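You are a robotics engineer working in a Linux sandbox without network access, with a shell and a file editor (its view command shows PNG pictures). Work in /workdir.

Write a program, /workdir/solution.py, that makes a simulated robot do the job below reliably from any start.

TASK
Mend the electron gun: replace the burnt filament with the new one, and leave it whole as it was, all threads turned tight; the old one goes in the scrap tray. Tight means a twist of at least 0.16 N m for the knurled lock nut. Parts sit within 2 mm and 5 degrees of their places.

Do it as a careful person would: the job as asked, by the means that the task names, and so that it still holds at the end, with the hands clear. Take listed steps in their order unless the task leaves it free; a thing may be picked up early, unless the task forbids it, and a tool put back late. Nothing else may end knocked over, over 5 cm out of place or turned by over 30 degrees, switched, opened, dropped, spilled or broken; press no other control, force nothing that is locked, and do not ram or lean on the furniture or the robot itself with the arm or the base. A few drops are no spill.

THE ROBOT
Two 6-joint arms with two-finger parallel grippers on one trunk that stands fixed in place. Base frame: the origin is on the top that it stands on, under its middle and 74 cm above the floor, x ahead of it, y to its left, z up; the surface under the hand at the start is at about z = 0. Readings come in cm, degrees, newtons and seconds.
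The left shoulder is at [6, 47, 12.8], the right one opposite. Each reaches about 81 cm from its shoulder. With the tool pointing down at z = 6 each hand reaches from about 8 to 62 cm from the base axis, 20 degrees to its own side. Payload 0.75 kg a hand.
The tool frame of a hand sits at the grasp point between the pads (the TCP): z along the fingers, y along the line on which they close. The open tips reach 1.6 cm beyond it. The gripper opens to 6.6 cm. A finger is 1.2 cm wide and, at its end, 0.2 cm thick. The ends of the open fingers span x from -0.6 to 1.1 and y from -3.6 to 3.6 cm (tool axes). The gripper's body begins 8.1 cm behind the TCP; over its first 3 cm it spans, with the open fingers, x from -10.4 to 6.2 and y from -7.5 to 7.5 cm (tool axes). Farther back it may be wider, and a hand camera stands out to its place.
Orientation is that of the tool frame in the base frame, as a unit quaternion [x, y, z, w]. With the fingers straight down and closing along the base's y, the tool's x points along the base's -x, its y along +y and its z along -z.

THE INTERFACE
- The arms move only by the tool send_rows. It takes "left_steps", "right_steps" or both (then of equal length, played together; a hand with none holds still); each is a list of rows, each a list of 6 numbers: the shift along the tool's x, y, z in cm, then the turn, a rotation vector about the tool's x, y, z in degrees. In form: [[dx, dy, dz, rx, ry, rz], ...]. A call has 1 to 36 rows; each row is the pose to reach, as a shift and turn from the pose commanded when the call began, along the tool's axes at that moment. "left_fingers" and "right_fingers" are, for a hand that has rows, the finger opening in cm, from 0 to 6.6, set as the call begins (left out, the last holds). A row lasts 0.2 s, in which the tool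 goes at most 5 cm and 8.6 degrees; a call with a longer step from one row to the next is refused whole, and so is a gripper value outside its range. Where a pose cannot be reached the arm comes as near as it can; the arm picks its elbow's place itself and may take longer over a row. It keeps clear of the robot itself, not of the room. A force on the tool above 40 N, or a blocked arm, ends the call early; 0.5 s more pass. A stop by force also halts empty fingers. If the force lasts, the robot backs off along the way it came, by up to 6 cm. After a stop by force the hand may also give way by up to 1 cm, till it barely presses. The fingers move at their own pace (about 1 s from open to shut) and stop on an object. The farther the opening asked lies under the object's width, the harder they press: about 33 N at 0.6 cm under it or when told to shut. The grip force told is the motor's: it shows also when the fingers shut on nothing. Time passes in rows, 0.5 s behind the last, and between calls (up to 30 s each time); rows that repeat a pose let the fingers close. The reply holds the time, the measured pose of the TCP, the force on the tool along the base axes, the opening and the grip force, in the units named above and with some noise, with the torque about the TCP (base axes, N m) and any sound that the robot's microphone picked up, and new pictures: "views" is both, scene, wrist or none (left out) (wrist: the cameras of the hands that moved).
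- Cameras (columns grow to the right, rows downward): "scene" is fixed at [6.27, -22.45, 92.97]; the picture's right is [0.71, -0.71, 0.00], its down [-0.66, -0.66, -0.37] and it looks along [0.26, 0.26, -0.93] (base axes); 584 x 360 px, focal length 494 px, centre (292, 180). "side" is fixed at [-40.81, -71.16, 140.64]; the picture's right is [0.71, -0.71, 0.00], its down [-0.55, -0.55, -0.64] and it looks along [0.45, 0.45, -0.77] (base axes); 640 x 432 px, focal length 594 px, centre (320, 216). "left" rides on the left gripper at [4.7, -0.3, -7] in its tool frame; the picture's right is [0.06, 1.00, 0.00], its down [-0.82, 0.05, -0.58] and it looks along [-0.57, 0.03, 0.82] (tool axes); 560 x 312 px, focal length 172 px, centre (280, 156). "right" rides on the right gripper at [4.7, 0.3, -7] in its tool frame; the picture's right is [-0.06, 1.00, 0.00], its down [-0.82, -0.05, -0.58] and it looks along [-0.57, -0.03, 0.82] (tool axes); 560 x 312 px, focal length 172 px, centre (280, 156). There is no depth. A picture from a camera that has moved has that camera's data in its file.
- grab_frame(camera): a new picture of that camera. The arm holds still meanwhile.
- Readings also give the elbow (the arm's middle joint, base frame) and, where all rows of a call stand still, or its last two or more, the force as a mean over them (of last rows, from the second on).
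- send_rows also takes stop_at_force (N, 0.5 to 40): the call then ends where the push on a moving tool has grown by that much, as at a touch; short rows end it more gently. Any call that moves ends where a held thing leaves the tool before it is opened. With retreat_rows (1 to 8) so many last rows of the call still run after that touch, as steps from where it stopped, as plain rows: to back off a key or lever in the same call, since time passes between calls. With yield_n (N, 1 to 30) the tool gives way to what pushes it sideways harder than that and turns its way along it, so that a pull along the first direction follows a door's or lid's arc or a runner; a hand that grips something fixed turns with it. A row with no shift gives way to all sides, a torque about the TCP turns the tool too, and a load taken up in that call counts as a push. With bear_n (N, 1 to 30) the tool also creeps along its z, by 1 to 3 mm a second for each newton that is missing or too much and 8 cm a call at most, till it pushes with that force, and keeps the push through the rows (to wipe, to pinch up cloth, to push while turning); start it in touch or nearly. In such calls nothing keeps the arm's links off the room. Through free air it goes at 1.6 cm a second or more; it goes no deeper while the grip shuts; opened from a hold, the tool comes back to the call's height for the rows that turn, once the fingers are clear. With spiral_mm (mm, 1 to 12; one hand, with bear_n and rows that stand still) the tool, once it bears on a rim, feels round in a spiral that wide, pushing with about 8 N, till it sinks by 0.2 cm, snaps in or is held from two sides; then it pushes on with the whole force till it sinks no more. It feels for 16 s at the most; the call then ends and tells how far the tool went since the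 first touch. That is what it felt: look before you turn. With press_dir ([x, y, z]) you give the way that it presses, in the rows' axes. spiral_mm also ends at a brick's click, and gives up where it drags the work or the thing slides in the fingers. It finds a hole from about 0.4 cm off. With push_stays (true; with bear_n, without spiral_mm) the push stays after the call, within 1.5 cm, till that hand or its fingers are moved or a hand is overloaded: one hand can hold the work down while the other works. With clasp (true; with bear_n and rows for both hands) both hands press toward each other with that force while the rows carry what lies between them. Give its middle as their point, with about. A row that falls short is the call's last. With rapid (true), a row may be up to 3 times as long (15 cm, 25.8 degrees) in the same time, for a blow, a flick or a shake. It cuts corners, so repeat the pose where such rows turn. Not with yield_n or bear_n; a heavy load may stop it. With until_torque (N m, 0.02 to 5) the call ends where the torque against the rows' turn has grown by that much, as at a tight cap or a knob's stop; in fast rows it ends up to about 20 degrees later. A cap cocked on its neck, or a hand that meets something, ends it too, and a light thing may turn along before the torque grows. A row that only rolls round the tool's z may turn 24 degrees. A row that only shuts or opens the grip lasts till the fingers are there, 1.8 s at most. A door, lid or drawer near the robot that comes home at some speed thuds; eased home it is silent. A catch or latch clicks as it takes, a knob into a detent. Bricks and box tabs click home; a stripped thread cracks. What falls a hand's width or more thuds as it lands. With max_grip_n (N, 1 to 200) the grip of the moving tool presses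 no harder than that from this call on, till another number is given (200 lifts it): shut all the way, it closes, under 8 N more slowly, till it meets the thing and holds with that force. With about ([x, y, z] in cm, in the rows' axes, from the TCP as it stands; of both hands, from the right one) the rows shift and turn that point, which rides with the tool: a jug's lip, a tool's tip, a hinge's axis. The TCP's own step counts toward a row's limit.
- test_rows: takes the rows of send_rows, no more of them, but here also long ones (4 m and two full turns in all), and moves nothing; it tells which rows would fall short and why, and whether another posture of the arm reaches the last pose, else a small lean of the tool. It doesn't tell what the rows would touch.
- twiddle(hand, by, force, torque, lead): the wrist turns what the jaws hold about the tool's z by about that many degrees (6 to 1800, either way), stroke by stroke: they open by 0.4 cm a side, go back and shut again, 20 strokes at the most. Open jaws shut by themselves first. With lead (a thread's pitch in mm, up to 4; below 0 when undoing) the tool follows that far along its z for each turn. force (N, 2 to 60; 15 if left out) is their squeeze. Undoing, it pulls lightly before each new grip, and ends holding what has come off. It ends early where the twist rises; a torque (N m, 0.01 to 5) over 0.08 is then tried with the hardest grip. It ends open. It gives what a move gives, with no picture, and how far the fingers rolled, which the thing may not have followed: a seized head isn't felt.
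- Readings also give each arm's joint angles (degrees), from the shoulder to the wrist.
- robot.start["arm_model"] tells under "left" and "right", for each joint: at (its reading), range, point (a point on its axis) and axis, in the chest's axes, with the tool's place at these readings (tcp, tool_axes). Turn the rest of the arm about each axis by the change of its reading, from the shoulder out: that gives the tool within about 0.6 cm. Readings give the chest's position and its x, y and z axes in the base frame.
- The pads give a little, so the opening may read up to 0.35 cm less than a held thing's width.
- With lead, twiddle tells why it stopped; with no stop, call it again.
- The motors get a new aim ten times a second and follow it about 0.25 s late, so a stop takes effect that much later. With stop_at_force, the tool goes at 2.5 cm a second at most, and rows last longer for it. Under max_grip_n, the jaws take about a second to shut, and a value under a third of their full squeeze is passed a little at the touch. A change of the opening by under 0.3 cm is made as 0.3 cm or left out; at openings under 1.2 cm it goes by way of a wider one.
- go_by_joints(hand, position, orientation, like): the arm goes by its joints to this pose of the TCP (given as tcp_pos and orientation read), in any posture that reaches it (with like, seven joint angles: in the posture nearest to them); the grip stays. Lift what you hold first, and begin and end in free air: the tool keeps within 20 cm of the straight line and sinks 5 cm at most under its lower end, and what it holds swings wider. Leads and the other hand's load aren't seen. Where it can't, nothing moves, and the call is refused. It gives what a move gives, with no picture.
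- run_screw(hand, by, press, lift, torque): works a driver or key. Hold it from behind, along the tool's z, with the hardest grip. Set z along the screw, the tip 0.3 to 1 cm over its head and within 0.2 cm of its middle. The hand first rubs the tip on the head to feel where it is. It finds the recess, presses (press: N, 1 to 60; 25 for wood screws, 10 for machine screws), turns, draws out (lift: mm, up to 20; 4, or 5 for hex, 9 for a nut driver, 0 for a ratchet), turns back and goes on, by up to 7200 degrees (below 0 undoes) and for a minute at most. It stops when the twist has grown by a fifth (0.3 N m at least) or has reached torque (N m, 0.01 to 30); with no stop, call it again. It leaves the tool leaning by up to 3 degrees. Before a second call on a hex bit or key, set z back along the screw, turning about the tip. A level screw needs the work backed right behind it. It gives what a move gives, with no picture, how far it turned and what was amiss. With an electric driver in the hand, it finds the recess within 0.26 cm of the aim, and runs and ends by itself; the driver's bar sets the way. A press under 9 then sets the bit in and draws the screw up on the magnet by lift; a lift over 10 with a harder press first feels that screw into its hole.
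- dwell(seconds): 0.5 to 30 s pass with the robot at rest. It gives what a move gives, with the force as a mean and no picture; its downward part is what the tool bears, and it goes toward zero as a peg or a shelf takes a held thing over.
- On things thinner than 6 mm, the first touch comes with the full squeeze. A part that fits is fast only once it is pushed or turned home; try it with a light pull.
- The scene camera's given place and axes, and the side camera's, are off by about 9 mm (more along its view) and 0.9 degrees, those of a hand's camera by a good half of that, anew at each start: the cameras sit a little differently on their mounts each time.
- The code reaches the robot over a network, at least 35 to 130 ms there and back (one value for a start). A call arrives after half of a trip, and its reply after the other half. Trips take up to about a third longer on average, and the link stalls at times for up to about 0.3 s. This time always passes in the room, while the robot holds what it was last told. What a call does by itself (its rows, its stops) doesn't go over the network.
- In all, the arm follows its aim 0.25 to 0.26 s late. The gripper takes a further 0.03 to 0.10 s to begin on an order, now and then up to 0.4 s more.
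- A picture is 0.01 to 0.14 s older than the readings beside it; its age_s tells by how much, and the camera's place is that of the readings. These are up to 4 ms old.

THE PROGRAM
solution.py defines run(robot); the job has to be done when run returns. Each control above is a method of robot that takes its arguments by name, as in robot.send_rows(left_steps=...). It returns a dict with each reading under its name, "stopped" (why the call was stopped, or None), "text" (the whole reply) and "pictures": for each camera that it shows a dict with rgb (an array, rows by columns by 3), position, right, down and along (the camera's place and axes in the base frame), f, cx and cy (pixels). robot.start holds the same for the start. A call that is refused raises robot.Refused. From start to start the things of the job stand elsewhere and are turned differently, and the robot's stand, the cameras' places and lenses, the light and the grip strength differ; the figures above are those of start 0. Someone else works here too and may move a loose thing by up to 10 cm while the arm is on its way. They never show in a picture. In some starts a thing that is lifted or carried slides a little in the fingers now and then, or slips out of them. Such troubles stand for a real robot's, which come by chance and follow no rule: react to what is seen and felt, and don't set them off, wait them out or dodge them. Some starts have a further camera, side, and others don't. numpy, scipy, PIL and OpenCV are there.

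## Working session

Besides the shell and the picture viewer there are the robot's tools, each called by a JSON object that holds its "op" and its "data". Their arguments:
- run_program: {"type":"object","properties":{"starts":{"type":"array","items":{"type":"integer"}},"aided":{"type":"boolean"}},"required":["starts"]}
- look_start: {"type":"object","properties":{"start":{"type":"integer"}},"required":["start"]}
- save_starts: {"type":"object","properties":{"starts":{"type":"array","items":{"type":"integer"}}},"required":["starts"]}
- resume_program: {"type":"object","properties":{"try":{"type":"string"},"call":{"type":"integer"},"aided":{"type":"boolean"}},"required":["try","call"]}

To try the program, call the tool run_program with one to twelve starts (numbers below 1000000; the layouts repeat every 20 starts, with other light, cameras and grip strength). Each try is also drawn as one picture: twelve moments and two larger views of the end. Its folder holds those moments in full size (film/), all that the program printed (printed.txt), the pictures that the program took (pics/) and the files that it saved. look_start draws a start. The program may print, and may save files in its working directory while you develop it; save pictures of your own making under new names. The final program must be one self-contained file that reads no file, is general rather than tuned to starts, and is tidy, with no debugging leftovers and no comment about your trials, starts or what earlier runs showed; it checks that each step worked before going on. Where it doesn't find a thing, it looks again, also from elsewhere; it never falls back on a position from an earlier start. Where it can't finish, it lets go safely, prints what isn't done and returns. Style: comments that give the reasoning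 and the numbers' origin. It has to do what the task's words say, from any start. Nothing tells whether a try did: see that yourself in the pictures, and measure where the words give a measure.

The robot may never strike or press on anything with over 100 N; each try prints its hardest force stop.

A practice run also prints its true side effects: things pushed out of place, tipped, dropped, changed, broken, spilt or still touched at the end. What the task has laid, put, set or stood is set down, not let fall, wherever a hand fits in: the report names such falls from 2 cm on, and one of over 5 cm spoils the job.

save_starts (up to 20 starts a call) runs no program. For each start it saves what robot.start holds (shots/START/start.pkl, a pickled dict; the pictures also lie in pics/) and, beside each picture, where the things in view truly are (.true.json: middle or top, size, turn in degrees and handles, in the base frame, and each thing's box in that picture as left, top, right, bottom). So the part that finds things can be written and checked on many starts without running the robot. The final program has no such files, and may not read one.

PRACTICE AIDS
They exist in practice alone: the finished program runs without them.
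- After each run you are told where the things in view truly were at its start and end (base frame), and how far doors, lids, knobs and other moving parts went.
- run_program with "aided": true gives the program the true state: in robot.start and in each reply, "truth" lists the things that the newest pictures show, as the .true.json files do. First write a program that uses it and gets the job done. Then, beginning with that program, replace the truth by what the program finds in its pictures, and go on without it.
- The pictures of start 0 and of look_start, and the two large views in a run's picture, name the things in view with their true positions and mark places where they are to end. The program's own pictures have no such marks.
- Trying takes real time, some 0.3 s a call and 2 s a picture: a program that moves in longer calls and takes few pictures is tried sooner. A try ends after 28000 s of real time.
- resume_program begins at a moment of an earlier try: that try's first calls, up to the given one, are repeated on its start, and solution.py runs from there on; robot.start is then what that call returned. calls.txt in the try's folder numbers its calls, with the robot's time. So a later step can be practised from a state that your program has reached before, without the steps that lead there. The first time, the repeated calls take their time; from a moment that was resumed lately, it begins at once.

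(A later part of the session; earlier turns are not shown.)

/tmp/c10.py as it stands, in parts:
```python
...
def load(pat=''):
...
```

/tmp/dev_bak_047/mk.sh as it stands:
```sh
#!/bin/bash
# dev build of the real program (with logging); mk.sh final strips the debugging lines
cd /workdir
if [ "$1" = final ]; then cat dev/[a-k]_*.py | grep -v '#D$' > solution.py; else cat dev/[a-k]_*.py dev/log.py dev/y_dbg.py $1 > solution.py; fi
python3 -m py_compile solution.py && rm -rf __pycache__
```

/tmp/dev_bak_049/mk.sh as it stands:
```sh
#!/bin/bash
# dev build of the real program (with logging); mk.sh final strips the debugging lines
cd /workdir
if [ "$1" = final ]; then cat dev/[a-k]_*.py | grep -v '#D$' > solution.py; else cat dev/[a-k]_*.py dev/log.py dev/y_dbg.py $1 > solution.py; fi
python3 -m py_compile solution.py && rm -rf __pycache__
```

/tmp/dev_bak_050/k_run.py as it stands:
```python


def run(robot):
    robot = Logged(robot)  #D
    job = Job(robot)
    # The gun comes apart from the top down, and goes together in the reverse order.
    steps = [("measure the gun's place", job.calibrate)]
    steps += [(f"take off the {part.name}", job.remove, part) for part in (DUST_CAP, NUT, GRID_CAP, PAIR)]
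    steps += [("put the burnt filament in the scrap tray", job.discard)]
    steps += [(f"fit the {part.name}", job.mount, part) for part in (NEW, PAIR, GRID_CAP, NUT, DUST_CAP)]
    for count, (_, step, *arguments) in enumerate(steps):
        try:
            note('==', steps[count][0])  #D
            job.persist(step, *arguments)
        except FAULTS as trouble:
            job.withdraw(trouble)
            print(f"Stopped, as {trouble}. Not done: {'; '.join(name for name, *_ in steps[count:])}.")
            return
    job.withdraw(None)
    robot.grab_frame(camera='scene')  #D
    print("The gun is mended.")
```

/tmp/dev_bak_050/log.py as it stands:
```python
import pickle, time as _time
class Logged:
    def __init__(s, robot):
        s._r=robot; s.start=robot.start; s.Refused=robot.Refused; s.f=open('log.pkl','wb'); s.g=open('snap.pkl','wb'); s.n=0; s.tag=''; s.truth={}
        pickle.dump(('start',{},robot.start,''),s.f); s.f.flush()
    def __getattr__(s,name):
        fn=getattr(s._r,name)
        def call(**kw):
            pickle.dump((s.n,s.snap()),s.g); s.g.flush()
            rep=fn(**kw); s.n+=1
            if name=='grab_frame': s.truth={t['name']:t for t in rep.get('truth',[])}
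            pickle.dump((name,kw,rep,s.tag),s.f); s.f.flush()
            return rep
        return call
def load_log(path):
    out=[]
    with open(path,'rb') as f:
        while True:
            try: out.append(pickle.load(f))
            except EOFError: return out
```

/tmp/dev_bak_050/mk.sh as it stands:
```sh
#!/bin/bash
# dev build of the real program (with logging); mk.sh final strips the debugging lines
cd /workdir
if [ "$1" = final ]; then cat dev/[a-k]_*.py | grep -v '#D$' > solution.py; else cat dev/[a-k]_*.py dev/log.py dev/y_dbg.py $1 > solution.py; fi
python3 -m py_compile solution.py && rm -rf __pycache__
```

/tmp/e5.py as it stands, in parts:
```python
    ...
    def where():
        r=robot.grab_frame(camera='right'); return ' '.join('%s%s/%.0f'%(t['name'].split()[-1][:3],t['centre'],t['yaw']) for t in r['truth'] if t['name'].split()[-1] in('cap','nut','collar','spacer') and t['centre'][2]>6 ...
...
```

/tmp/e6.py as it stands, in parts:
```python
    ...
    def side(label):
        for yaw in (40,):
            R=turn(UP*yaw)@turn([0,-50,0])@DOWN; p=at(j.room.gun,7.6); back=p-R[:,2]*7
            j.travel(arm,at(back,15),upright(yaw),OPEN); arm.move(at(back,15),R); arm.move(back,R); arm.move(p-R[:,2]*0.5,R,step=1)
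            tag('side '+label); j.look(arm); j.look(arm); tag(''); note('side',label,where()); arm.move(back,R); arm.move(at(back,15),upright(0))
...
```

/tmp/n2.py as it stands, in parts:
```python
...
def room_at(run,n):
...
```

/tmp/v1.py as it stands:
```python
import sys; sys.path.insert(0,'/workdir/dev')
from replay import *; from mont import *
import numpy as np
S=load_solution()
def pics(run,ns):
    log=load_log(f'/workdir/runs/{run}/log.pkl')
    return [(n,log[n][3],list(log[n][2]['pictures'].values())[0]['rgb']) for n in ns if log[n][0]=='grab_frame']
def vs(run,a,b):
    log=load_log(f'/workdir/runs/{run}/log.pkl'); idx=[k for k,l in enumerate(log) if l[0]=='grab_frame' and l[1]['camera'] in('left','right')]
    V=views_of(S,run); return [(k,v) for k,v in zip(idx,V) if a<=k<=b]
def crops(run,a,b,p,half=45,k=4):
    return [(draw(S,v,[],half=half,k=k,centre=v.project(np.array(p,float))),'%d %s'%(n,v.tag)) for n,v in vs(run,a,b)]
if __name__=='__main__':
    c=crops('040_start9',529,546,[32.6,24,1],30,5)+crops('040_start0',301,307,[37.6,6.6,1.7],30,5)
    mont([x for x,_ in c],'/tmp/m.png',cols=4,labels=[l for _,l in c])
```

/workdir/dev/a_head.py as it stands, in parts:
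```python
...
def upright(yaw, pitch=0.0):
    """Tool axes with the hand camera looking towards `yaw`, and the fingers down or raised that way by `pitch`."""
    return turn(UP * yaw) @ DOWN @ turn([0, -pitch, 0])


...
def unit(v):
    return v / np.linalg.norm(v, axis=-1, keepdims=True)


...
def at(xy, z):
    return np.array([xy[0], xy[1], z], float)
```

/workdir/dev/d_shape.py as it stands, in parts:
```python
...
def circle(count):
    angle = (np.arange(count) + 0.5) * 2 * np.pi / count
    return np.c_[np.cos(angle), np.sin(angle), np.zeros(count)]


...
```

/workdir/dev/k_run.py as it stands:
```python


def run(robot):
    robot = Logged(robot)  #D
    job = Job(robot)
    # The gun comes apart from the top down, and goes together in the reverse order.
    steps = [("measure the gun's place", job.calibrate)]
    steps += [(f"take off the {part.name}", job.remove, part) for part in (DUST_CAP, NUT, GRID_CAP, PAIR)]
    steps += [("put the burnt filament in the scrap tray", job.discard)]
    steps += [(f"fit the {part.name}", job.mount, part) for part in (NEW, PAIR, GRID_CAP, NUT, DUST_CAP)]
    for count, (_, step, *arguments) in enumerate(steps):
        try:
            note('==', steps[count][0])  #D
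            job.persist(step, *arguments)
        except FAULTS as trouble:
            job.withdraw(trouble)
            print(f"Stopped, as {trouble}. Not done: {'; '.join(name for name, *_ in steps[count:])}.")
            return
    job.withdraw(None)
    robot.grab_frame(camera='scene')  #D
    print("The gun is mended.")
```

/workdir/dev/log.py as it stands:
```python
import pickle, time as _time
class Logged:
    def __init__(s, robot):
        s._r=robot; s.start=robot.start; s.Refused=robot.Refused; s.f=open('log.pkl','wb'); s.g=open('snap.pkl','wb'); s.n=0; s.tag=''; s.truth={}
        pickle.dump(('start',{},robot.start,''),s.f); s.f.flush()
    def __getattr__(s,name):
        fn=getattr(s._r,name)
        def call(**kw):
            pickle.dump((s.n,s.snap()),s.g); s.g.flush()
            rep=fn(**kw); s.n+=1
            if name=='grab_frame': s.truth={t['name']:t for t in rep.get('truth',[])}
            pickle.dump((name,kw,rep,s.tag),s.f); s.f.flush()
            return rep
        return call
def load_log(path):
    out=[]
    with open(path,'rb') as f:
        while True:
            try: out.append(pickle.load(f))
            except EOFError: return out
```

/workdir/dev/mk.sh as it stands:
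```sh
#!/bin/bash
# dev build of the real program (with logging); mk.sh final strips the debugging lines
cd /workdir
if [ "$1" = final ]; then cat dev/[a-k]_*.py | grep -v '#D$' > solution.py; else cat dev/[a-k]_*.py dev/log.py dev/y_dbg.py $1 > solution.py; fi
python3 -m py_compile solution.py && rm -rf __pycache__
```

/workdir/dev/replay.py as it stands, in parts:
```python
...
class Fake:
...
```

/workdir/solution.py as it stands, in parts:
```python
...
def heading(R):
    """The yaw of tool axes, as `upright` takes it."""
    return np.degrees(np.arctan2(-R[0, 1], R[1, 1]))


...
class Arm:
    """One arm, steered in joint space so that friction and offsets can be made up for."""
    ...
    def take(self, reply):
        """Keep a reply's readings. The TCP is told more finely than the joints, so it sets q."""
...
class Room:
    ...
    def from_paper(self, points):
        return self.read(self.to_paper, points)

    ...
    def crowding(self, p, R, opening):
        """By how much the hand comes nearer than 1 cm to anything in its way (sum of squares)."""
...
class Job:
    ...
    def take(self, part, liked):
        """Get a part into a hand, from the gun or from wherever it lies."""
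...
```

```bash
cd /workdir && grep -n -E "snap|state" dev/log.py dev/y_dbg.py dev/k_run.py | cut -c1-160; for f in runs/04[5-9]_*/notes.txt runs/050_*/notes.txt; do n=$(grep -c 'not tight' $f); echo "$(basename $(dirname $f)) $n first:$(grep 'not tight' $f | head -1 | awk '{print $5}') $(grep ': tight' $f | tail -1 | cut -d' ' -f3- | cut -c1-150)"; done
```

```text
dev/log.py:4:        s._r=robot; s.start=robot.start; s.Refused=robot.Refused; s.f=open('log.pkl','wb'); s.g=open('snap.pkl','wb'); s.n=0; s.tag=''; s.truth={}
dev/log.py:9:            pickle.dump((s.n,s.snap()),s.g); s.g.flush()
dev/y_dbg.py:13:        j=ROBOT[1]; pickle.dump(dict(xy=j.survey.xy,yaw=j.survey.yaw,arms={A.side:(A.offset,A.mount_error,A.base) for A in(j.left,j.right)}),ope
dev/y_dbg.py:20:def _snap():
dev/y_dbg.py:38:Logged.snap=staticmethod(_snap)
dev/y_dbg.py:40:    snaps=load_log(f'/workdir/runs/{run}/snap.pkl'); st=[s for k,s in snaps if k==n][0]
045_start100 1 first:65/0.00 0.14 104/-0.01 209/-0.11 209/0.11 209/0.38 209/0.46
045_start101 1 first:64/0.02 0.12 105/-0.01 181/-0.54 181/-0.18 181/0.08 181/0.27 181/0.42
045_start102 1 first:60/0.02 0.16 104/0.02 188/-0.29 188/0.00 189/0.01 189/0.04 189/0.56
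045_start103 1 first:58/0.01 0.16 105/0.02 199/-0.37 199/-0.23 199/0.04 199/0.45
045_start104 1 first:60/0.00 0.12 105/-0.01 186/-0.35 186/-0.21 186/0.10 186/0.55
045_start105 1 first:64/-0.01 0.12 105/-0.01 176/-0.53 176/-0.43 176/0.08 176/0.28 176/0.54
045_start106 1 first:64/-0.03 0.13 105/-0.01 207/-0.25 207/-0.12 207/-0.06 208/0.07 208/0.40
045_start107 1 first:66/0.00 0.11 104/-0.03 192/-0.47 192/-0.36 192/0.07 193/0.29 193/0.45
045_start108 1 first:64/0.03 0.15 105/0.00 209/0.26 210/0.28 210/0.29 211/0.30 212/0.35 212/0.42
045_start109 1 first:63/0.01 0.12 104/-0.01 183/-0.30 183/-0.14 183/0.05 183/0.60
045_start110 1 first:64/0.00 0.14 104/0.00 182/-0.22 182/-0.02 182/-0.03 183/0.01 183/0.18 183/0.58
045_start111 1 first:62/-0.03 0.13 104/-0.01 185/-0.31 185/-0.17 185/0.02 185/0.48
046_start100 0 first: 
046_start101 0 first: 
046_start102 0 first: 
046_start103 0 first: 
046_start104 0 first: 
046_start105 0 first: 
046_start106 0 first: 
046_start107 0 first: 
046_start108 0 first: 
046_start109 0 first: 
046_start110 0 first: 
046_start111 0 first: 
047_start112 1 first:63/-0.02 0.16 105/0.02 210/0.00 241/-0.56 240/-0.08 241/-0.03 241/0.13 241/0.33 241/0.47
047_start113 1 first:64/-0.01 0.14 105/-0.01 189/-0.29 189/-0.08 190/-0.01 190/0.23 190/0.43
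047_start114 1 first:67/-0.01 0.15 104/0.00 178/-0.54 178/-0.40 178/0.00 178/0.32 178/0.52
047_start115 1 first:65/-0.01 0.14 104/0.00 178/-0.27 177/-0.02 178/0.00 179/0.02 179/0.03 180/0.32 180/0.65
047_start116 1 first:63/-0.01 0.14 104/0.00 182/-0.58 182/-0.44 182/0.03 182/0.30 182/0.52
047_start117 1 first:65/-0.01 0.15 105/0.00 184/-0.56 184/-0.21 184/0.07 184/0.22 185/0.45
047_start118 1 first:59/0.02 0.14 104/0.00 196/-0.59 196/-0.22 196/0.01 196/0.29 196/0.53
047_start119 1 first:62/0.02 0.16 104/0.01 184/-0.39 184/-0.16 184/0.35 184/0.52
047_start125 1 first:65/0.02 0.11 104/-0.04 178/-0.26 178/-0.10 179/-0.01 179/0.20 179/0.39
047_start128 1 first:64/0.00 0.15 105/0.01 186/-0.58 186/-0.23 186/0.03 186/0.43
047_start130 1 first:63/0.00 0.13 105/-0.01 187/-0.56 187/-0.43 187/0.03 187/0.31 187/0.38 187/0.76
047_start136 1 first:63/0.00 0.14 105/0.00 193/-0.34 193/-0.17 193/0.06 193/0.32 194/0.55
048_start100 1 first:65/0.02 0.12 104/-0.02 203/-0.22 203/-0.14 203/0.01 204/0.01 204/0.18 205/0.43
048_start101 1 first:64/-0.01 0.15 105/0.00 183/-0.26 183/-0.09 184/-0.03 184/0.07 184/0.52
048_start104 1 first:61/-0.01 0.12 105/-0.01 210/0.00 259/-0.07 259/0.10 259/0.39
048_start105 1 first:66/0.00 0.14 105/0.00 174/-0.25 174/0.09 174/0.38 175/0.44
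048_start107 1 first:61/0.02 0.12 105/-0.01 209/0.00 243/-0.26 243/-0.10 244/0.03 245/0.03 245/0.05 245/0.30 245/0.57
048_start110 1 first:65/0.00 0.12 104/-0.01 209/-0.17 209/-0.14 209/0.33 209/0.60
048_start112 1 first:62/0.01 0.14 105/-0.01 209/0.28 210/0.21 210/0.31 211/0.37 212/0.49
048_start115 1 first:64/0.00 0.14 104/-0.01 170/-0.28 170/0.01 170/-0.01 171/-0.02 172/0.02 172/0.55
048_start118 1 first:60/0.01 0.16 104/0.02 196/-0.54 196/-0.26 196/-0.01 196/0.25 197/0.42
048_start119 0 first: 
049_start102 1 first:59/-0.02 0.12 104/-0.02 187/-0.32 186/0.01 187/0.06 187/0.20 187/0.56
049_start103 1 first:58/0.01 0.14 105/-0.01 192/-0.29 192/-0.12 192/0.41
049_start106 1 first:64/-0.01 0.12 105/-0.01 183/-0.18 183/0.11 183/0.42
049_start108 1 first:64/0.00 0.17 104/0.02 190/-0.56 190/-0.46 190/0.01 190/0.24 190/0.52
049_start109 0 first: 
049_start111 7 first:62/-0.02 0.16 105/0.01 210/0.06 269/-0.03 288/-0.47 288/-0.25 288/-0.02 289/0.18 289/0.19 290/0.18 291/0.19 291/0.25 292/0.27 293/0.22 293/0.22 294/0.25 295/0.
049_start113 1 first:63/0.00 0.12 105/-0.03 182/-0.52 182/-0.26 182/0.06 182/0.29 182/0.57
049_start114 1 first:67/-0.01 0.15 104/0.00 175/-0.28 175/-0.19 176/0.01 176/-0.09 177/0.11 177/0.40
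049_start116 1 first:63/0.02 0.15 104/0.01 181/-0.26 181/-0.13 181/-0.03 182/-0.02 183/0.03 183/0.27 183/0.71
049_start117 1 first:65/-0.01 0.14 105/-0.01 192/-0.54 192/-0.15 192/0.04 192/0.43
049_start119 1 first:61/-0.01 0.16 105/0.02 169/-0.55 169/-0.26 169/0.00 169/0.25 170/0.41
050_start140 1 first:65/-0.01 0.12 104/-0.03 192/-0.35 192/-0.10 192/0.12 192/0.36 192/0.57
050_start141 1 first:64/0.00 0.14 104/0.00 175/-0.30 175/0.02 176/0.02 176/0.05 177/0.31 177/0.58
050_start142 1 first:59/0.00 0.18 105/0.04 185/-0.39 185/-0.19 185/-0.01 186/0.40
050_start143 1 first:59/0.02 0.14 104/-0.01 170/-0.42 170/-0.23 170/0.04 170/0.57
050_start144 1 first:59/-0.01 0.14 105/0.00 196/-0.40 196/-0.21 196/0.04 196/0.26 197/0.47
050_start145 1 first:64/0.00 0.13 105/-0.01 180/-0.24 180/0.04 181/0.03 181/0.21 181/0.61
050_start146 1 first:63/0.00 0.15 105/0.00 181/-0.28 181/-0.10 182/-0.05 183/0.03 183/0.28 183/0.54
050_start147 7 first:66/-0.01 0.14 104/0.02 210/-0.02 266/-0.28 266/-0.03 266/-0.01 267/0.02 267/0.44
050_start148 1 first:64/-0.01 0.14 104/-0.01 181/-0.54 181/-0.41 181/0.10 181/0.27 181/0.41
050_start149 1 first:63/-0.01 0.16 104/0.01 178/-0.30 178/-0.21 179/0.28 179/0.41
050_start150 1 first:64/-0.02 0.12 104/-0.01 177/-0.28 178/-0.02 178/0.02 179/0.01 180/-0.01 180/0.29 180/0.60
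050_start151 1 first:63/0.00 0.12 105/-0.03 184/-0.54 184/-0.12 184/0.09 184/0.27 184/0.51
```

```bash
cd /workdir && grep -n -B6 -A30 'HITCH' runs/050_start144/notes.txt | cut -c1-220 | head -80; cat /tmp/n2.py | head -40
```

```text
67-392:        1.58/0.06/2.6 1.38/0.01/1.5 1.32/0.09/3.5 1.15/0.08/1.3 0.82/-0.10/0.9 0.61/-0.17/0.4 0.60/-0.02/1.6 0.57/0.10/2.5 0.57/0.25/4.9 0.22/0.04/1.0 -0.02/-0.04/1.1 -0.02/0.11/2.9 -0.02/0.26/3.9 -0.01/0.42/4.2 -
68-403: on gun? new filament [-0.04 0.00 0.02] 0.00 86.51 0.61 True [(0, 0.61), (0, 0.6), (3, 0.62)]
69-403: == fit the collar with its spacer
70-411: examined collar with its spacer [21.39 -13.44] [(0, 0.73, 108), 3] p [ 21.47 -13.41   0.04] t0 y-0 s0.73 e108
71-413: pre collar with its spacer [0.01 -0.01 0.01] -0.02 0.70 yaw -0 False
72-419: gripped collar with its spacer miss [-0.04 0.03 0.05] w 3.33 in hand [-0.06 -0.01 1.91] [0.19 -0.90 -0.28] 0.15 0.83
73:422: HITCH the part left the right hand
74-428: on gun? collar with its spacer [-0.02 -0.07 0.60] 0.00 -0.00 0.15 False [(0, 0.15), (0, 0.15), (15, 0.28)]
75-428:   tumbled None
76-432: on gun? collar with its spacer [-0.25 -0.48 0.48] 0.00 0.01 0.19 False [(0, 0.19), (0, 0.12), (10, 0.23)]
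77-432:   tumbled None
78-438: examined collar with its spacer [21.79 -2.96] [(0, 0.14, -80), 0] None
79-445: examined collar with its spacer [28.87 -12.50] [(0, 0.55, 33), 2] None
80-451: examined collar with its spacer [19.42 -15.11] [(0, 0.29, -36), 3] None
81-460: examined collar with its spacer [37.68 9.94] [(0, 0.24, -55), 0] None
82-471: examined collar with its spacer [33.23 14.00] [(0, 0.2, -66), (0, 0.36, -13), 2] None
83-487: examined collar with its spacer [20.69 -13.79] [(0, 0.3, -30), (0, 0.27, -40), 3] None
84-495: examined collar with its spacer [34.15 12.52] [(0, 0.18, -70), (0, 0.17, -74), 2] None
85:497: HITCH the collar with its spacer was not found
86-504: on gun? centring collar [-0.06 0.06 0.88] 0.00 0.01 0.15 False [(0, 0.15), (0, 0.14), (6, 0.16)]
87-504:   tumbled None
88-511: examined centring collar [29.23 -12.46] [(2, 0.54, 38), 2] p [ 28.96 -12.61   1.56] t175 y2 s0.84 e97
89-514: pre centring collar [0.01 0.03 0.02] 1.51 0.84 yaw -80 True
90-520: gripped centring collar miss [0.03 0.11 0.06] w 3.30 in hand [0.27 -0.02 0.51] [-115.15 102.92 -41.33] 0.12 0.99
91-525: hold [0.27 -0.02 0.51] [-115.18 102.96 -41.25] -0.04 0.87
92-525: park [21.23 -15.08] 135.00 50.00 0.98 0.08
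93-527: SLID? [0.00 -0.00 0.01] 0.59 0.87
94-527: hold [0.21 -0.01 0.65] [-116.36 103.93 -39.61] -0.10 0.71
95-527: park [6.23 -18.08] -0.00 50.00 0.97 0.00
96-529: hold [0.22 -0.02 0.65] [-116.40 103.98 -39.52] -0.39 0.78
97-546: set centring collar 96.14 True [0.56 0.36 -0.21] 1.37/0.21/1.4 1.20/0.19/2.2 1.13/0.26/1.2 0.95/0.24/2.6 0.88/0.32/1.5 0.74/0.33/2.1 0.56/0.30/1.6 0.53/0.42/2.8 0.33/0.37/2.2 0.17/0.36/1.3 0.04/0.38/2.2 -0.02/0.4
98-555: examined centring collar [6.82 -17.71] [(0, 0.14, -108), (0, 0.55, 64), 3] p [ 10.   -17.61   1.44] t176 y-155 s0.81 e143
99-557: pre centring collar [-0.03 -0.01 0.01] -154.68 0.81 yaw 20 True
100-564: gripped centring collar miss [-0.12 0.10 0.15] w 3.22 in hand [0.21 -0.01 0.49] [6.64 141.64 4.08] 0.57 0.82
101-569: hold [0.20 -0.00 0.47] [6.66 141.93 4.06] 0.09 0.74
102-569: park [21.23 -15.08] 135.00 50.00 1.00 0.07
103-571: hold [0.22 -0.00 0.47] [6.65 141.92 4.03] -0.17 0.67
104-571: park [6.23 -18.08] -0.00 50.00 0.98 0.00
105-573: SLID? [0.07 0.02 0.01] 0.41 0.67
106-573: hold [0.22 -0.00 0.68] [6.71 142.80 4.01] -0.26 0.83
107-588: set centring collar 92.90 True [0.33 -0.06 -0.16] 1.18/0.22/1.2 0.92/0.11/1.2 0.82/0.17/0.9 0.72/0.21/2.2 0.54/0.19/0.9 0.45/0.24/2.0 0.28/0.23/1.7 0.16/0.25/3.4 0.06/0.30/1.6 -0.12/0.27/2.7 -0.14/0.40/5.4 -0.15
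108-597: examined centring collar [6.58 -18.15] [(0, 0.28, -49), 3] p [  5.85 -18.16   1.68] t90 y89 s0.66 e119
109-599: pre centring collar [0.02 0.03 0.00] 89.39 0.75 yaw -0 False
110-605: gripped centring collar miss [0.10 0.01 0.03] w 3.22 in hand [0.70 -0.03 1.08] [-68.95 68.41 -69.20] -0.66 0.53
111-609: hold [0.71 -0.02 1.09] [-68.41 67.87 -69.54] -0.63 0.59
112-609: park [21.23 -15.08] 135.00 50.00 0.99 0.08
113-611: hold [0.72 -0.05 1.09] [-68.42 67.87 -69.54] -0.72 0.63
114-611: park [6.23 -18.08] -0.00 50.00 0.97 0.00
115-613: hold [0.74 0.00 1.09] [-68.78 68.23 -69.31] -0.90 0.66
import sys; sys.path.insert(0,'/tmp')
from v1 import *
import cv2
def grab(run,ns):
    st=pickle.load(open(f'/workdir/runs/{run}/state.pkl','rb')); f=open(f'/workdir/runs/{run}/log.pkl','rb'); start=pickle.load(f)[2]
    arms={s:S.Arm(Fake(start),s) for s in('left','right')}
    for s,(o,m,b) in st['arms'].items(): arms[s].offset=o; arms[s].mount_error=m; arms[s].base=b
    n=0; out={}
    while n<max(ns):
        name,kw,rep,t=pickle.load(f); n+=1
        for a in arms.values():
            if a.side+'_joint angles' in rep: a.take(rep)
        if n in ns and name=='grab_frame':
            c=kw['camera']
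            if c in arms: v=S.HandView(rep['pictures'][c],arms[c])
            else: v=S.View(rep['pictures'][c])
            v.tag=t; v.truth=rep.get('truth'); out[n]=v
    return out
def room_at(run,n):
    f=open(f'/workdir/runs/{run}/snap.pkl','rb')
    while True:
        k,s=pickle.load(f)
        if k==n: break
    def dec(o):
        t,v=o
        if t=='$g': return getattr(S,v)
        if t=='$a': return v
        if t=='$f': return None
        if t=='$r': r=S.Room.__new__(S.Room); r.__dict__.update({k:(x.astype(float) if k=='to_paper' else dec(x)) for k,x in v.items()}); return r
        if t=='$d': return {dec(k):dec(x) for k,x in v}
        if t=='$': return v
        return dict(list=list,set=set,tuple=tuple)[t[1:]](dec(x) for x in v)
    return dec(s['job'])['room']
ff=lambda x:'None' if x is None else 't%d s%.2f e%d'%(x.tilt,x.support,x.evidence)
if __name__=='__main__':
    ims=[];lab=[]
    V=grab('049_start113',range(644,693)); 
    for a,b,xy in((644,650,[15.31,-13.09]),(686,692,[15.25,-12.19])):
        g=[V[n] for n in V if a<=n<=b and V[n].tag.startswith('exam')]; room=room_at('049_start113',b); room.credible=lambda p,f:f
        fit=room.identify(S.GRID_CAP,g,np.array(xy)); print([(t['centre'],t['tilt']) for t in g[-1].truth if t['name']=='grid cap'],ff(fit),[ff(x)+str(S.has_colour(S.GRID_CAP,g,x))[0]+'%.2f'%S.GRID_CAP.span(x)[0] for x in room.fits])
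```

View /workdir/runs/050_start144/film.png

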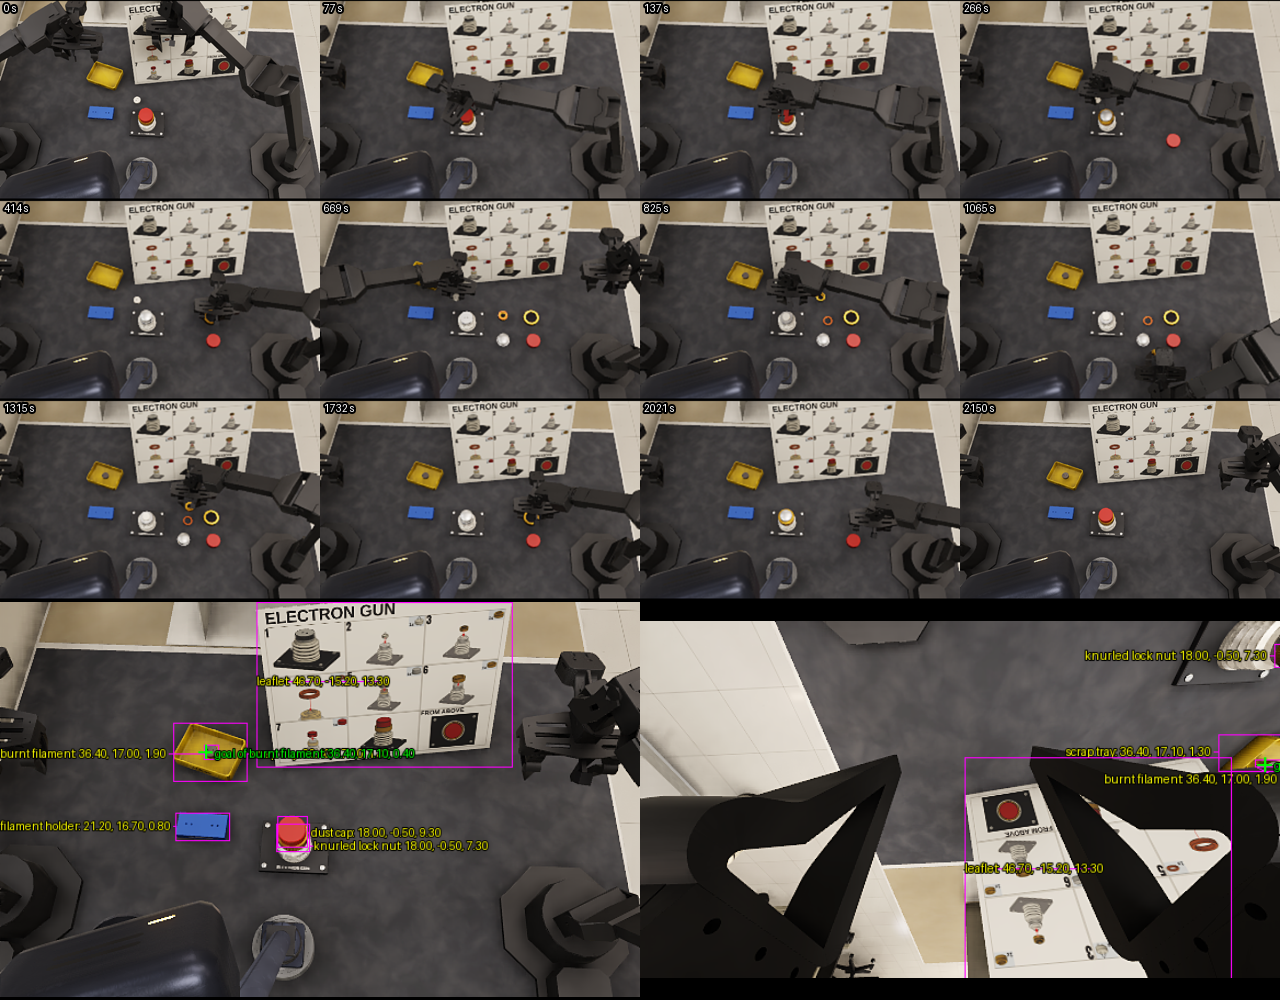

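```bash
cd /workdir && cp solution.py /tmp/final_build.py && dev/mk.sh && cat > /tmp/p1.py <<'EOF'
import sys; sys.path.insert(0,'/tmp')
from n2 import *
run='050_start144'
room=room_at(run,438)
st=pickle.load(open(f'/workdir/runs/{run}/state.pkl','rb')); f=open(f'/workdir/runs/{run}/log.pkl','rb'); start=pickle.load(f)[2]
arms={s:S.Arm(Fake(start),s) for s in('left','right')}
for s,(o,m,b) in st['arms'].items(): arms[s].offset=o; arms[s].mount_error=m; arms[s].base=b
n=0
np.set_printoptions(precision=1,suppress=True)
while n<530:
    name,kw,rep,t=pickle.load(f); n+=1
    for a in arms.values():
        if a.side+'_joint angles' in rep: a.take(rep)
    if n>432 and name=='send_rows':
        a=arms['left' if 'left_steps' in kw else 'right']; p,R=a.pose
        print(n,'%.0f'%rep['t'],a.side[0],p,'yaw %.0f'%S.heading(R),'tilt %.0f'%np.degrees(np.arccos(-R[2,2])),a.force,'paper %.1f crowd %.1f'%(room.from_paper(p)[0],room.crowding(p,R,a.width)),t[:14])
    elif n>432 and kw.get('camera')=='scene': print(n,'scene')
EOF
timeout 300 python3 /tmp/p1.py
```

```text
433 844 r [23.1  2.  13.9] yaw 129 tilt 0 [-1.4 -4.7 -0.6] paper 12.9 crowd 0.0 examine collar
435 847 r [16.9 -3.1 13.8] yaw 130 tilt 0 [ 3.2 10.7  0.5] paper 19.1 crowd 0.0 examine collar
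437 850 r [21.9 -3.4 13.9] yaw 130 tilt 0 [ -4.  -10.3  -2.7] paper 14.1 crowd 0.0 examine collar
439 852 r [21.8 -3.4 16.8] yaw 130 tilt 0 [-0.5  0.2 -4.2] paper 14.2 crowd 0.0 examine collar
440 858 r [ 21.8 -38.1  25.1] yaw 0 tilt 2 [4.2 3.4 3.7] paper 18.3 crowd 0.0 examine collar
441 scene
442 863 r [ 28.5 -17.3   8.5] yaw -40 tilt 1 [-3.9 -6.  -1.1] paper 8.7 crowd 0.0 examine collar
444 865 r [ 28.3 -12.1   8.4] yaw -40 tilt 0 [-3.9 -8.6 -1.7] paper 8.3 crowd 0.0 examine collar
446 868 r [ 22.4 -18.9   8.7] yaw -0 tilt 1 [ 4.7  7.7 -1.1] paper 14.9 crowd 0.0 examine collar
448 871 r [ 22.4 -11.2   8.4] yaw -0 tilt 0 [-1.9 -7.7 -0.3] paper 13.8 crowd 0.0 examine collar
450 874 r [ 18.9 -15.    8.6] yaw 0 tilt 0 [ 3.6  7.3 -0.5] paper 18.1 crowd 0.0 examine collar
452 877 r [12.1 -7.7 19.9] yaw 0 tilt 0 [-0.4 -9.1 -4.8] paper 23.9 crowd 0.0 vantage
454 882 r [ 21.9 -38.1  25. ] yaw -0 tilt 1 [-0.5  2.5 -4.6] paper 18.2 crowd 0.0 examine collar
455 887 l [42.3 11.2  8.2] yaw 70 tilt 0 [-9.7  9.8 -2. ] paper 4.2 crowd 0.0 examine collar
457 890 l [34.9 13.9  8.3] yaw 70 tilt 0 [ 8.3 -7.5  0.2] paper 8.0 crowd 0.0 examine collar
459 892 l [37.5  9.6  8.5] yaw 70 tilt 0 [-8.2 10.3 -1.2] paper 3.6 crowd 0.0 examine collar
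461 895 l [37.4  9.4 17. ] yaw 70 tilt 1 [-1.7  2.2 -4. ] paper 3.4 crowd 0.0 vantage
462 900 l [21.8 38.  25. ] yaw -0 tilt 1 [ 3.5 -3.7  3.1] paper 35.0 crowd 0.0 vantage
463 904 r [ 23.1 -14.5  19.8] yaw 60 tilt 0 [-3.  -8.2 -3.6] paper 13.9 crowd 0.0 vantage
465 908 r [ 21.7 -38.   25. ] yaw -0 tilt 1 [3.4 3.8 3.5] paper 18.3 crowd 0.0 examine collar
466 913 l [36.   9.9  8.3] yaw -0 tilt 0 [-6.8  8.7 -1.3] paper 3.9 crowd 0.5 examine collar
468 916 l [36.  17.7  8.5] yaw -0 tilt 0 [ 6.6 -7.9 -0.7] paper 11.7 crowd 0.0 examine collar
470 918 l [32.7 14.   8.4] yaw -0 tilt 0 [-4.8  7.7  0. ] paper 8.7 crowd 0.0 examine collar
472 921 l [32.6 14.  16.8] yaw 0 tilt 1 [ 1.3 -0.8 -5.2] paper 8.7 crowd 0.0 vantage
473 926 l [21.9 38.1 25.2] yaw 0 tilt 1 [ 3.5 -3.5  4.3] paper 35.1 crowd 0.0 vantage
474 931 r [19.9 -4.5 19.9] yaw 120 tilt 1 [ -3.1 -10.8  -4.3] paper 16.1 crowd 0.0 vantage
476 936 r [ 21.8 -38.   25.1] yaw -0 tilt 1 [3.5 3.3 3.1] paper 18.2 crowd 0.0 vantage
477 941 l [12.2  6.5 19.9] yaw 0 tilt 0 [-1.6  9.9 -3.3] paper 23.8 crowd 0.0 vantage
479 946 l [23.1 13.2 20. ] yaw -60 tilt 0 [ 2.8 -6.4  1. ] paper 14.8 crowd 0.0 vantage
481 950 l [21.8 38.  25.2] yaw -0 tilt 1 [ 2.9 -3.8  3.6] paper 35.0 crowd 0.0 examine collar
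482 954 r [ 23.5 -17.6   8.3] yaw -0 tilt 1 [-2.6 -6.7 -0.9] paper 13.6 crowd 0.0 examine collar
484 957 r [23.4 -9.7  8.6] yaw -0 tilt 1 [-2.8 -8.6 -0.2] paper 12.6 crowd 0.0 examine collar
486 959 r [ 20.  -13.5   8.5] yaw 0 tilt 0 [ 3.6  7.9 -0.3] paper 16.6 crowd 0.0 examine collar
488 962 r [ 19.8 -13.5  17. ] yaw -0 tilt 1 [-1.4 -0.4 -4.1] paper 16.8 crowd 0.0 examine collar
489 966 r [ 21.8 -38.1  24.9] yaw 0 tilt 1 [ 0.9  0.1 -3.2] paper 18.2 crowd 0.0 examine collar
490 971 l [37.1  8.4 14.3] yaw -0 tilt 1 [-7.6 10.2 -2.8] paper 2.4 crowd 0.1 examine collar
492 974 l [37.  16.3  8.4] yaw -0 tilt 1 [ 7.9 -7.5 -0.8] paper 10.3 crowd 0.0 examine collar
494 976 l [33.5 12.5  8.5] yaw 0 tilt 0 [-5.   8.  -1.3] paper 7.0 crowd 0.0 examine collar
496 982 l [20.2  3.3 19.9] yaw -120 tilt 0 [-3.8 10.4 -3.4] paper 15.8 crowd 0.0 vantage
498 983 l [20.2  3.3 19.9] yaw -120 tilt 0 [-3.6 10.5 -3.9] paper 15.8 crowd 0.0 vantage
499 986 l [20.2  3.2 22.8] yaw -120 tilt 0 [-4.   9.6 -5.8] paper 15.8 crowd 0.0 vantage
500 991 l [21.7 38.  25.1] yaw -0 tilt 1 [ 3.7 -3.9  3.9] paper 35.0 crowd 0.0 gun centring c
501 997 r [17.5 -0.6 12.6] yaw 0 tilt 1 [ -2.4 -12.2  -2. ] paper 18.5 crowd 0.4 gun centring c
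503 999 r [21.9 -0.6 12.1] yaw -0 tilt 1 [ -4.2 -11.9  -2.3] paper 14.1 crowd 0.0 gun centring c
505 1005 r [21.8 -0.6 16.7] yaw -0 tilt 1 [-0.6 -0.9 -4.5] paper 14.2 crowd 0.0 gun centring c
506 1010 r [ 21.8 -38.1  25. ] yaw 0 tilt 1 [3.1 3.5 4.3] paper 18.2 crowd 0.0 gun centring c
507 scene
508 1014 r [ 28.7 -17.3   8.4] yaw -40 tilt 0 [-3.1 -7.  -0.3] paper 8.4 crowd 0.0 examine centri
510 1016 r [ 28.7 -12.2   8.4] yaw -40 tilt 1 [-3.7 -7.6 -0.7] paper 8.0 crowd 0.0 examine centri
512 1022 r [ 28.8 -12.9   5.5] yaw -80 tilt 0 [1.2 1.9 2.5] paper 8.1 crowd 0.0 examine centri
513 1027 r [ 28.9 -12.9   4.2] yaw -80 tilt 36 [ 4.2  5.7 -1.8] paper 8.1 crowd 0.0 examine centri
515 1031 r [ 29.  -13.1   2.7] yaw -80 tilt 35 [2.6 0.7 2. ] paper 8.0 crowd 0.0 pre centring c
516 1035 r [ 29.  -13.2   2.7] yaw -80 tilt 35 [ 0.2 -1.   2.4] paper 8.0 crowd 0.0 pre centring c
517 1039 r [ 29.1 -13.1   2.7] yaw -80 tilt 35 [2.3 1.9 0. ] paper 7.9 crowd 0.0 pre centring c
518 1040 r [ 29.1 -13.1   2. ] yaw -81 tilt 35 [1.7 1.5 3.6] paper 7.9 crowd 0.0 pre centring c
519 1042 r [ 29.1 -13.1   1.9] yaw -81 tilt 35 [1.7 0.8 3.6] paper 7.9 crowd 0.0 pre centring c
521 1045 r [ 28.9 -13.    4.2] yaw -81 tilt 35 [ 0.7 -0.2 -6.8] paper 8.1 crowd 0.0 shut centring 
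522 1047 r [ 28.8 -12.9   5.9] yaw -81 tilt 36 [ 0.2 -0.4 -5.8] paper 8.1 crowd 0.0 park centring 
523 1052 r [ 28.9 -12.9   5.9] yaw -81 tilt 0 [-0.8 -5.  -0.2] paper 8.0 crowd 0.0 park centring 
524 1056 r [24.3 -8.1 13.8] yaw -1 tilt 0 [-3.8 -7.7 -3.8] paper 11.7 crowd 0.0 park centring 
526 1059 r [  9.3 -11.1  14. ] yaw -0 tilt 1 [2.1 8.8 1.2] paper 26.8 crowd 0.0 park centring 
528 1065 r [  6.5 -17.8   5. ] yaw -0 tilt 51 [0.5 2.  4. ] paper 30.5 crowd 0.0 park centring 
530 1069 r [  5.4 -17.4   3.7] yaw 1 tilt 50 [0.3 1.9 3.7] paper 31.7 crowd 0.0 down centring 
```

```bash
cd /workdir && cat > /tmp/p2.py <<'EOF'
import sys; sys.path.insert(0,'/tmp')
from n2 import *
run='050_start144'
f=open(f'/workdir/runs/{run}/log.pkl','rb'); start=pickle.load(f)[2]
n=0; ims=[]
while n<900:
    try: name,kw,rep,t=pickle.load(f)
    except EOFError: break
    n+=1
    if name=='grab_frame' and kw['camera']=='scene':
        im=np.asarray(rep['pictures']['scene']['rgb'])[...,:3]
        if ims: print(n,'changed px',int((np.abs(cv2.GaussianBlur(im,(0,0),1).astype(int)-cv2.GaussianBlur(ims[-1][1],(0,0),1)).max(2)[:170,250:]>50).sum()))
        ims.append((n,im))
a=[im for n,im in ims if n in(441,507)]
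d=np.abs(a[0].astype(int)-a[1]).astype(np.uint8)
cv2.imwrite('/tmp/o.png',np.hstack([a[0],d])[...,::-1])
EOF
timeout 300 python3 /tmp/p2.py; python3 - <<'EOF'
import json,glob
for s in range(20):
    for f in sorted(glob.glob(f'/workdir/shots/{s}/pics/*scene*.true.json')):
        d=json.load(open(f)); d=d if isinstance(d,list) else d.get('things',d)
        for t in d:
            if 'leaflet' in t['name']: print(s,{k:v for k,v in t.items() if k not in('name','box')},end=' ')
        for t in d:
            if 'tray' in t['name']: print('tray',t.get('centre') or t.get('middle'),end='')
        print()
EOF
```

```text
93 changed px 452
285 changed px 712
329 changed px 213
441 changed px 500
507 changed px 6047
675 changed px 73
0 {'centre': [55.2, -6.0, 13.3], 'size': [42.0, 19.3, 26.5], 'yaw': -88.0, 'tilt': 0, 'foot_top_z': [0.0, 26.5]} tray [36.1, 7.0, 1.3]
1 {'centre': [53.5, -10.6, 13.3], 'size': [42.0, 19.3, 26.5], 'yaw': -84.0, 'tilt': 0, 'foot_top_z': [0.0, 26.5]} tray [36.0, 22.6, 1.3]
2 {'centre': [41.1, -12.7, 13.3], 'size': [42.0, 19.3, 26.5], 'yaw': -91.0, 'tilt': 0, 'foot_top_z': [0.0, 26.5]} tray [31.4, 17.1, 1.3]
3 {'centre': [53.5, 2.8, 13.3], 'size': [42.0, 19.3, 26.5], 'yaw': -96.0, 'tilt': 0, 'foot_top_z': [0.0, 26.5]} tray [35.0, 17.4, 1.3]
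4 {'centre': [46.3, -14.1, 13.3], 'size': [42.0, 19.3, 26.5], 'yaw': -82.0, 'tilt': 0, 'foot_top_z': [0.0, 26.5]} tray [36.4, 17.1, 1.3]
5 {'centre': [45.4, 12.3, 13.3], 'size': [42.0, 19.3, 26.5], 'yaw': -72.0, 'tilt': 0, 'foot_top_z': [0.0, 26.5]} tray [12.8, 21.0, 1.3]
6 {'centre': [53.7, 8.4, 13.3], 'size': [42.0, 19.3, 26.5], 'yaw': -88.0, 'tilt': 0, 'foot_top_z': [0.0, 26.5]} tray [31.8, 16.3, 1.3]
7 {'centre': [54.2, 4.1, 13.3], 'size': [42.0, 19.3, 26.5], 'yaw': -87.0, 'tilt': 0, 'foot_top_z': [0.0, 26.5]} tray [36.0, 12.2, 1.3]
8 {'centre': [52.4, 2.5, 13.3], 'size': [42.0, 19.3, 26.5], 'yaw': -91.0, 'tilt': 0, 'foot_top_z': [0.0, 26.5]} tray [33.5, 21.1, 1.3]
9 {'centre': [53.2, -2.8, 13.3], 'size': [42.0, 19.3, 26.5], 'yaw': -92.0, 'tilt': 0, 'foot_top_z': [0.0, 26.5]} tray [34.8, 15.8, 1.3]
10 {'centre': [55.1, 10.7, 13.3], 'size': [42.0, 19.3, 26.5], 'yaw': -86.0, 'tilt': 0, 'foot_top_z': [0.0, 26.5]} tray [32.2, 20.9, 1.3]
11 {'centre': [55.5, 1.2, 13.3], 'size': [42.0, 19.3, 26.5], 'yaw': -87.0, 'tilt': 0, 'foot_top_z': [0.0, 26.5]} tray [37.0, 20.2, 1.3]
12 {'centre': [52.1, 1.0, 13.3], 'size': [42.0, 19.3, 26.5], 'yaw': -91.0, 'tilt': 0, 'foot_top_z': [0.0, 26.5]} tray [35.2, 15.7, 1.3]
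13 {'centre': [53.9, -3.6, 13.3], 'size': [42.0, 19.3, 26.5], 'yaw': -93.0, 'tilt': 0, 'foot_top_z': [0.0, 26.5]} tray [36.5, 7.1, 1.3]
14 {'centre': [55.7, -1.6, 13.3], 'size': [42.0, 19.3, 26.5], 'yaw': -88.0, 'tilt': 0, 'foot_top_z': [0.0, 26.5]} tray [33.9, 20.6, 1.3]
15 {'centre': [53.7, 10.4, 13.3], 'size': [42.0, 19.3, 26.5], 'yaw': -94.0, 'tilt': 0, 'foot_top_z': [0.0, 26.5]} tray [34.8, 15.2, 1.3]
16 {'centre': [54.1, -2.7, 13.3], 'size': [42.0, 19.3, 26.5], 'yaw': -90.0, 'tilt': 0, 'foot_top_z': [0.0, 26.5]} tray [37.6, 23.7, 1.3]
17 {'centre': [54.3, 9.4, 13.3], 'size': [42.0, 19.3, 26.5], 'yaw': -84.0, 'tilt': 0, 'foot_top_z': [0.0, 26.5]} tray [34.4, 6.2, 1.3]
18 {'centre': [48.5, -7.5, 13.3], 'size': [42.0, 19.3, 26.5], 'yaw': -87.0, 'tilt': 0, 'foot_top_z': [0.0, 26.5]} 18 {'centre': [72.6, 9.5, 13.3], 'size': [42.0, 19.3, 26.5], 'yaw': 90.0, 'tilt': 0, 'foot_top_z': [0.0, 26.5]} tray [20.2, 20.1, 1.3]
19 {'centre': [47.9, -12.3, 13.3], 'size': [42.0, 19.3, 26.5], 'yaw': -81.0, 'tilt': 0, 'foot_top_z': [0.0, 26.5]} tray [32.8, 19.6, 1.3]
```

View /tmp/o.png

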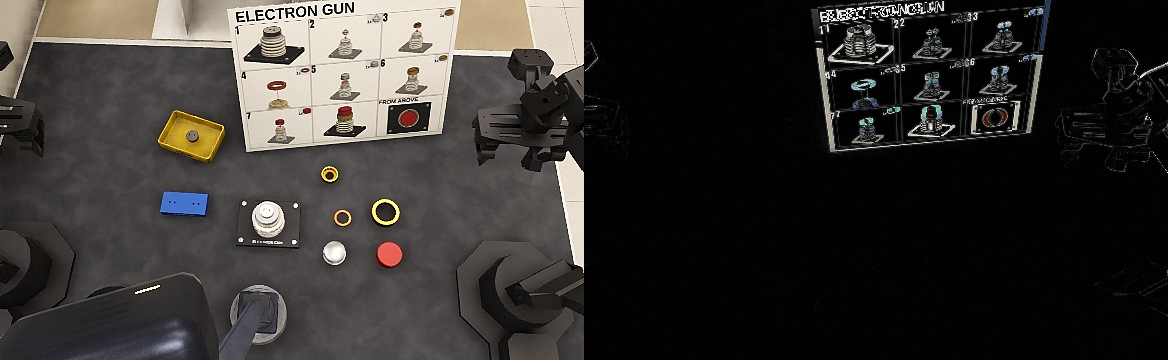

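```bash
cd /workdir && cat > /tmp/p3.py <<'EOF'
import sys; sys.path.insert(0,'/tmp')
from n2 import *
np.set_printoptions(precision=1,suppress=True)
def true_gap(points,c,yaw):
    n=np.array([np.cos(np.radians(yaw+90)),np.sin(np.radians(yaw+90))]); t=np.array([-n[1],n[0]])
    d=points[:,:2]-c[:2]; u=np.abs(d@t)-21; v=(np.abs(d@n)-9.65*(1-points[:,2]/26.5))*0.94
    return np.where((u>0)&(v>0),np.hypot(u,v),np.maximum(u,v))
def body(p,R):
    pts=[(x,s*y,-b) for x,y in((6.2,3),(2.5,7.5),(-4,7.5),(-10.4,4)) for s in(-1,0,1) for b in(8.1,11)]+[(5.5,y,-6) for y in(-1.5,1.5)]
    pts+=[(x*(0.6+.12*h),y*(3.5+.37*h),1.6-h) for h in(0,2,4,6) for x in(-1,1) for y in(-1,1)]
    return p+np.array(pts)@R.T
if __name__=='__main__':
    room=room_at('050_start144',438)
    for n,p,yaw in((455,[42.3,11.2,8.2],70),(457,[34.9,13.9,8.3],70),(459,[37.5,9.6,8.5],70),(461,[37.4,9.4,17],70),(466,[36,9.9,8.3],0),(490,[37.1,8.4,14.3],0)):
        P=body(np.array(p),S.upright(yaw)); g=true_gap(P,np.array([46.3,-14.1]),-82); k=g.argmin()
        print(n,'true gap %.1f'%g[k],P[k],'model there %.1f'%(room.from_paper(P[k])[0]+0.3*P[k,2]),'model min %.1f'%(room.from_paper(P)+0.3*P[:,2]).min(), 'new %.1f'%room.from_paper(P-0.3*P[:,2:]*[1,0,0]).min())
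EOF
timeout 200 python3 /tmp/p3.py; cat /tmp/v1.py | head -30
```

```text
455 true gap -2.3 [43.   4.3 16.3] model there 1.6 model min 1.6 new -2.7
457 true gap 2.6 [41.1  9.  16.4] model there 7.1 model min 6.1 new 3.0
459 true gap -2.0 [43.7  4.7 16.6] model there 1.7 model min 1.7 new -2.3
461 true gap -0.4 [43.6  4.5 25.1] model there 4.1 model min 4.1 new -1.1
466 true gap -0.7 [46.4  5.9 16.4] model there 2.4 model min 0.3 new -1.3
490 true gap 0.8 [37.7  4.9 12.7] model there 1.7 model min 0.7 new -2.6
import sys; sys.path.insert(0,'/workdir/dev')
from replay import *; from mont import *
import numpy as np
S=load_solution()
def pics(run,ns):
    log=load_log(f'/workdir/runs/{run}/log.pkl')
    return [(n,log[n][3],list(log[n][2]['pictures'].values())[0]['rgb']) for n in ns if log[n][0]=='grab_frame']
def vs(run,a,b):
    log=load_log(f'/workdir/runs/{run}/log.pkl'); idx=[k for k,l in enumerate(log) if l[0]=='grab_frame' and l[1]['camera'] in('left','right')]
    V=views_of(S,run); return [(k,v) for k,v in zip(idx,V) if a<=k<=b]
def crops(run,a,b,p,half=45,k=4):
    return [(draw(S,v,[],half=half,k=k,centre=v.project(np.array(p,float))),'%d %s'%(n,v.tag)) for n,v in vs(run,a,b)]
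if __name__=='__main__':
    c=crops('040_start9',529,546,[32.6,24,1],30,5)+crops('040_start0',301,307,[37.6,6.6,1.7],30,5)
    mont([x for x,_ in c],'/tmp/m.png',cols=4,labels=[l for _,l in c])
```

```bash
cd /workdir && cat > /tmp/p4.py <<'EOF'
import sys; sys.path.insert(0,'/tmp')
from p3 import *
import json,glob
rng=np.random.default_rng(0)
for s in range(20):
    st=pickle.load(open(f'/workdir/shots/{s}/start.pkl','rb'))
    d=json.load(open(glob.glob(f'/workdir/shots/{s}/pics/*scene*.true.json')[0])); d=d if isinstance(d,list) else d.get('things',d)
    L=[t for t in d if 'leaflet' in t['name']][0]
    run=glob.glob(f'/workdir/runs/04[57]_start{100+s}')[0].split('/')[-1]
    f=open(f'/workdir/runs/{run}/snap.pkl','rb')
    while True:
        k,x=pickle.load(f)
        if k>110: break
    room=room_at(run,k)
    P=np.c_[rng.uniform(25,52,40000),rng.uniform(-40,40,40000),rng.uniform(0,26,40000)]
    g=true_gap(P,np.array(L['centre']),L['yaw'])
    ring=S.circle(16); away=-S.unit(room.from_paper(S.at(room.gun,0)+5*ring)@ring)
    out=[]
    for m in(room.from_paper(P)+0.3*P[:,2],room.from_paper(P-0.3*P[:,2:]*[1,0,0]),room.from_paper(P-0.3*P[:,2:]*away)):
        out.append('worst %.1f unsafe %3d shy %4d'%(g[m>1].min(),((m>1)&(g<0)).sum(),((m<1)&(g>4)).sum()))
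    print(s,L['yaw']+90,'%.0f'%np.degrees(np.arctan2(away[1],away[0])),' | '.join(out))
EOF
timeout 500 python3 /tmp/p4.py
```

```text
Traceback (most recent call last):
  File "/tmp/p4.py", line 10, in <module>
    f=open(f'/workdir/runs/{run}/snap.pkl','rb')
FileNotFoundError: [Errno 2] No such file or directory: '/workdir/runs/045_start100/snap.pkl'
```

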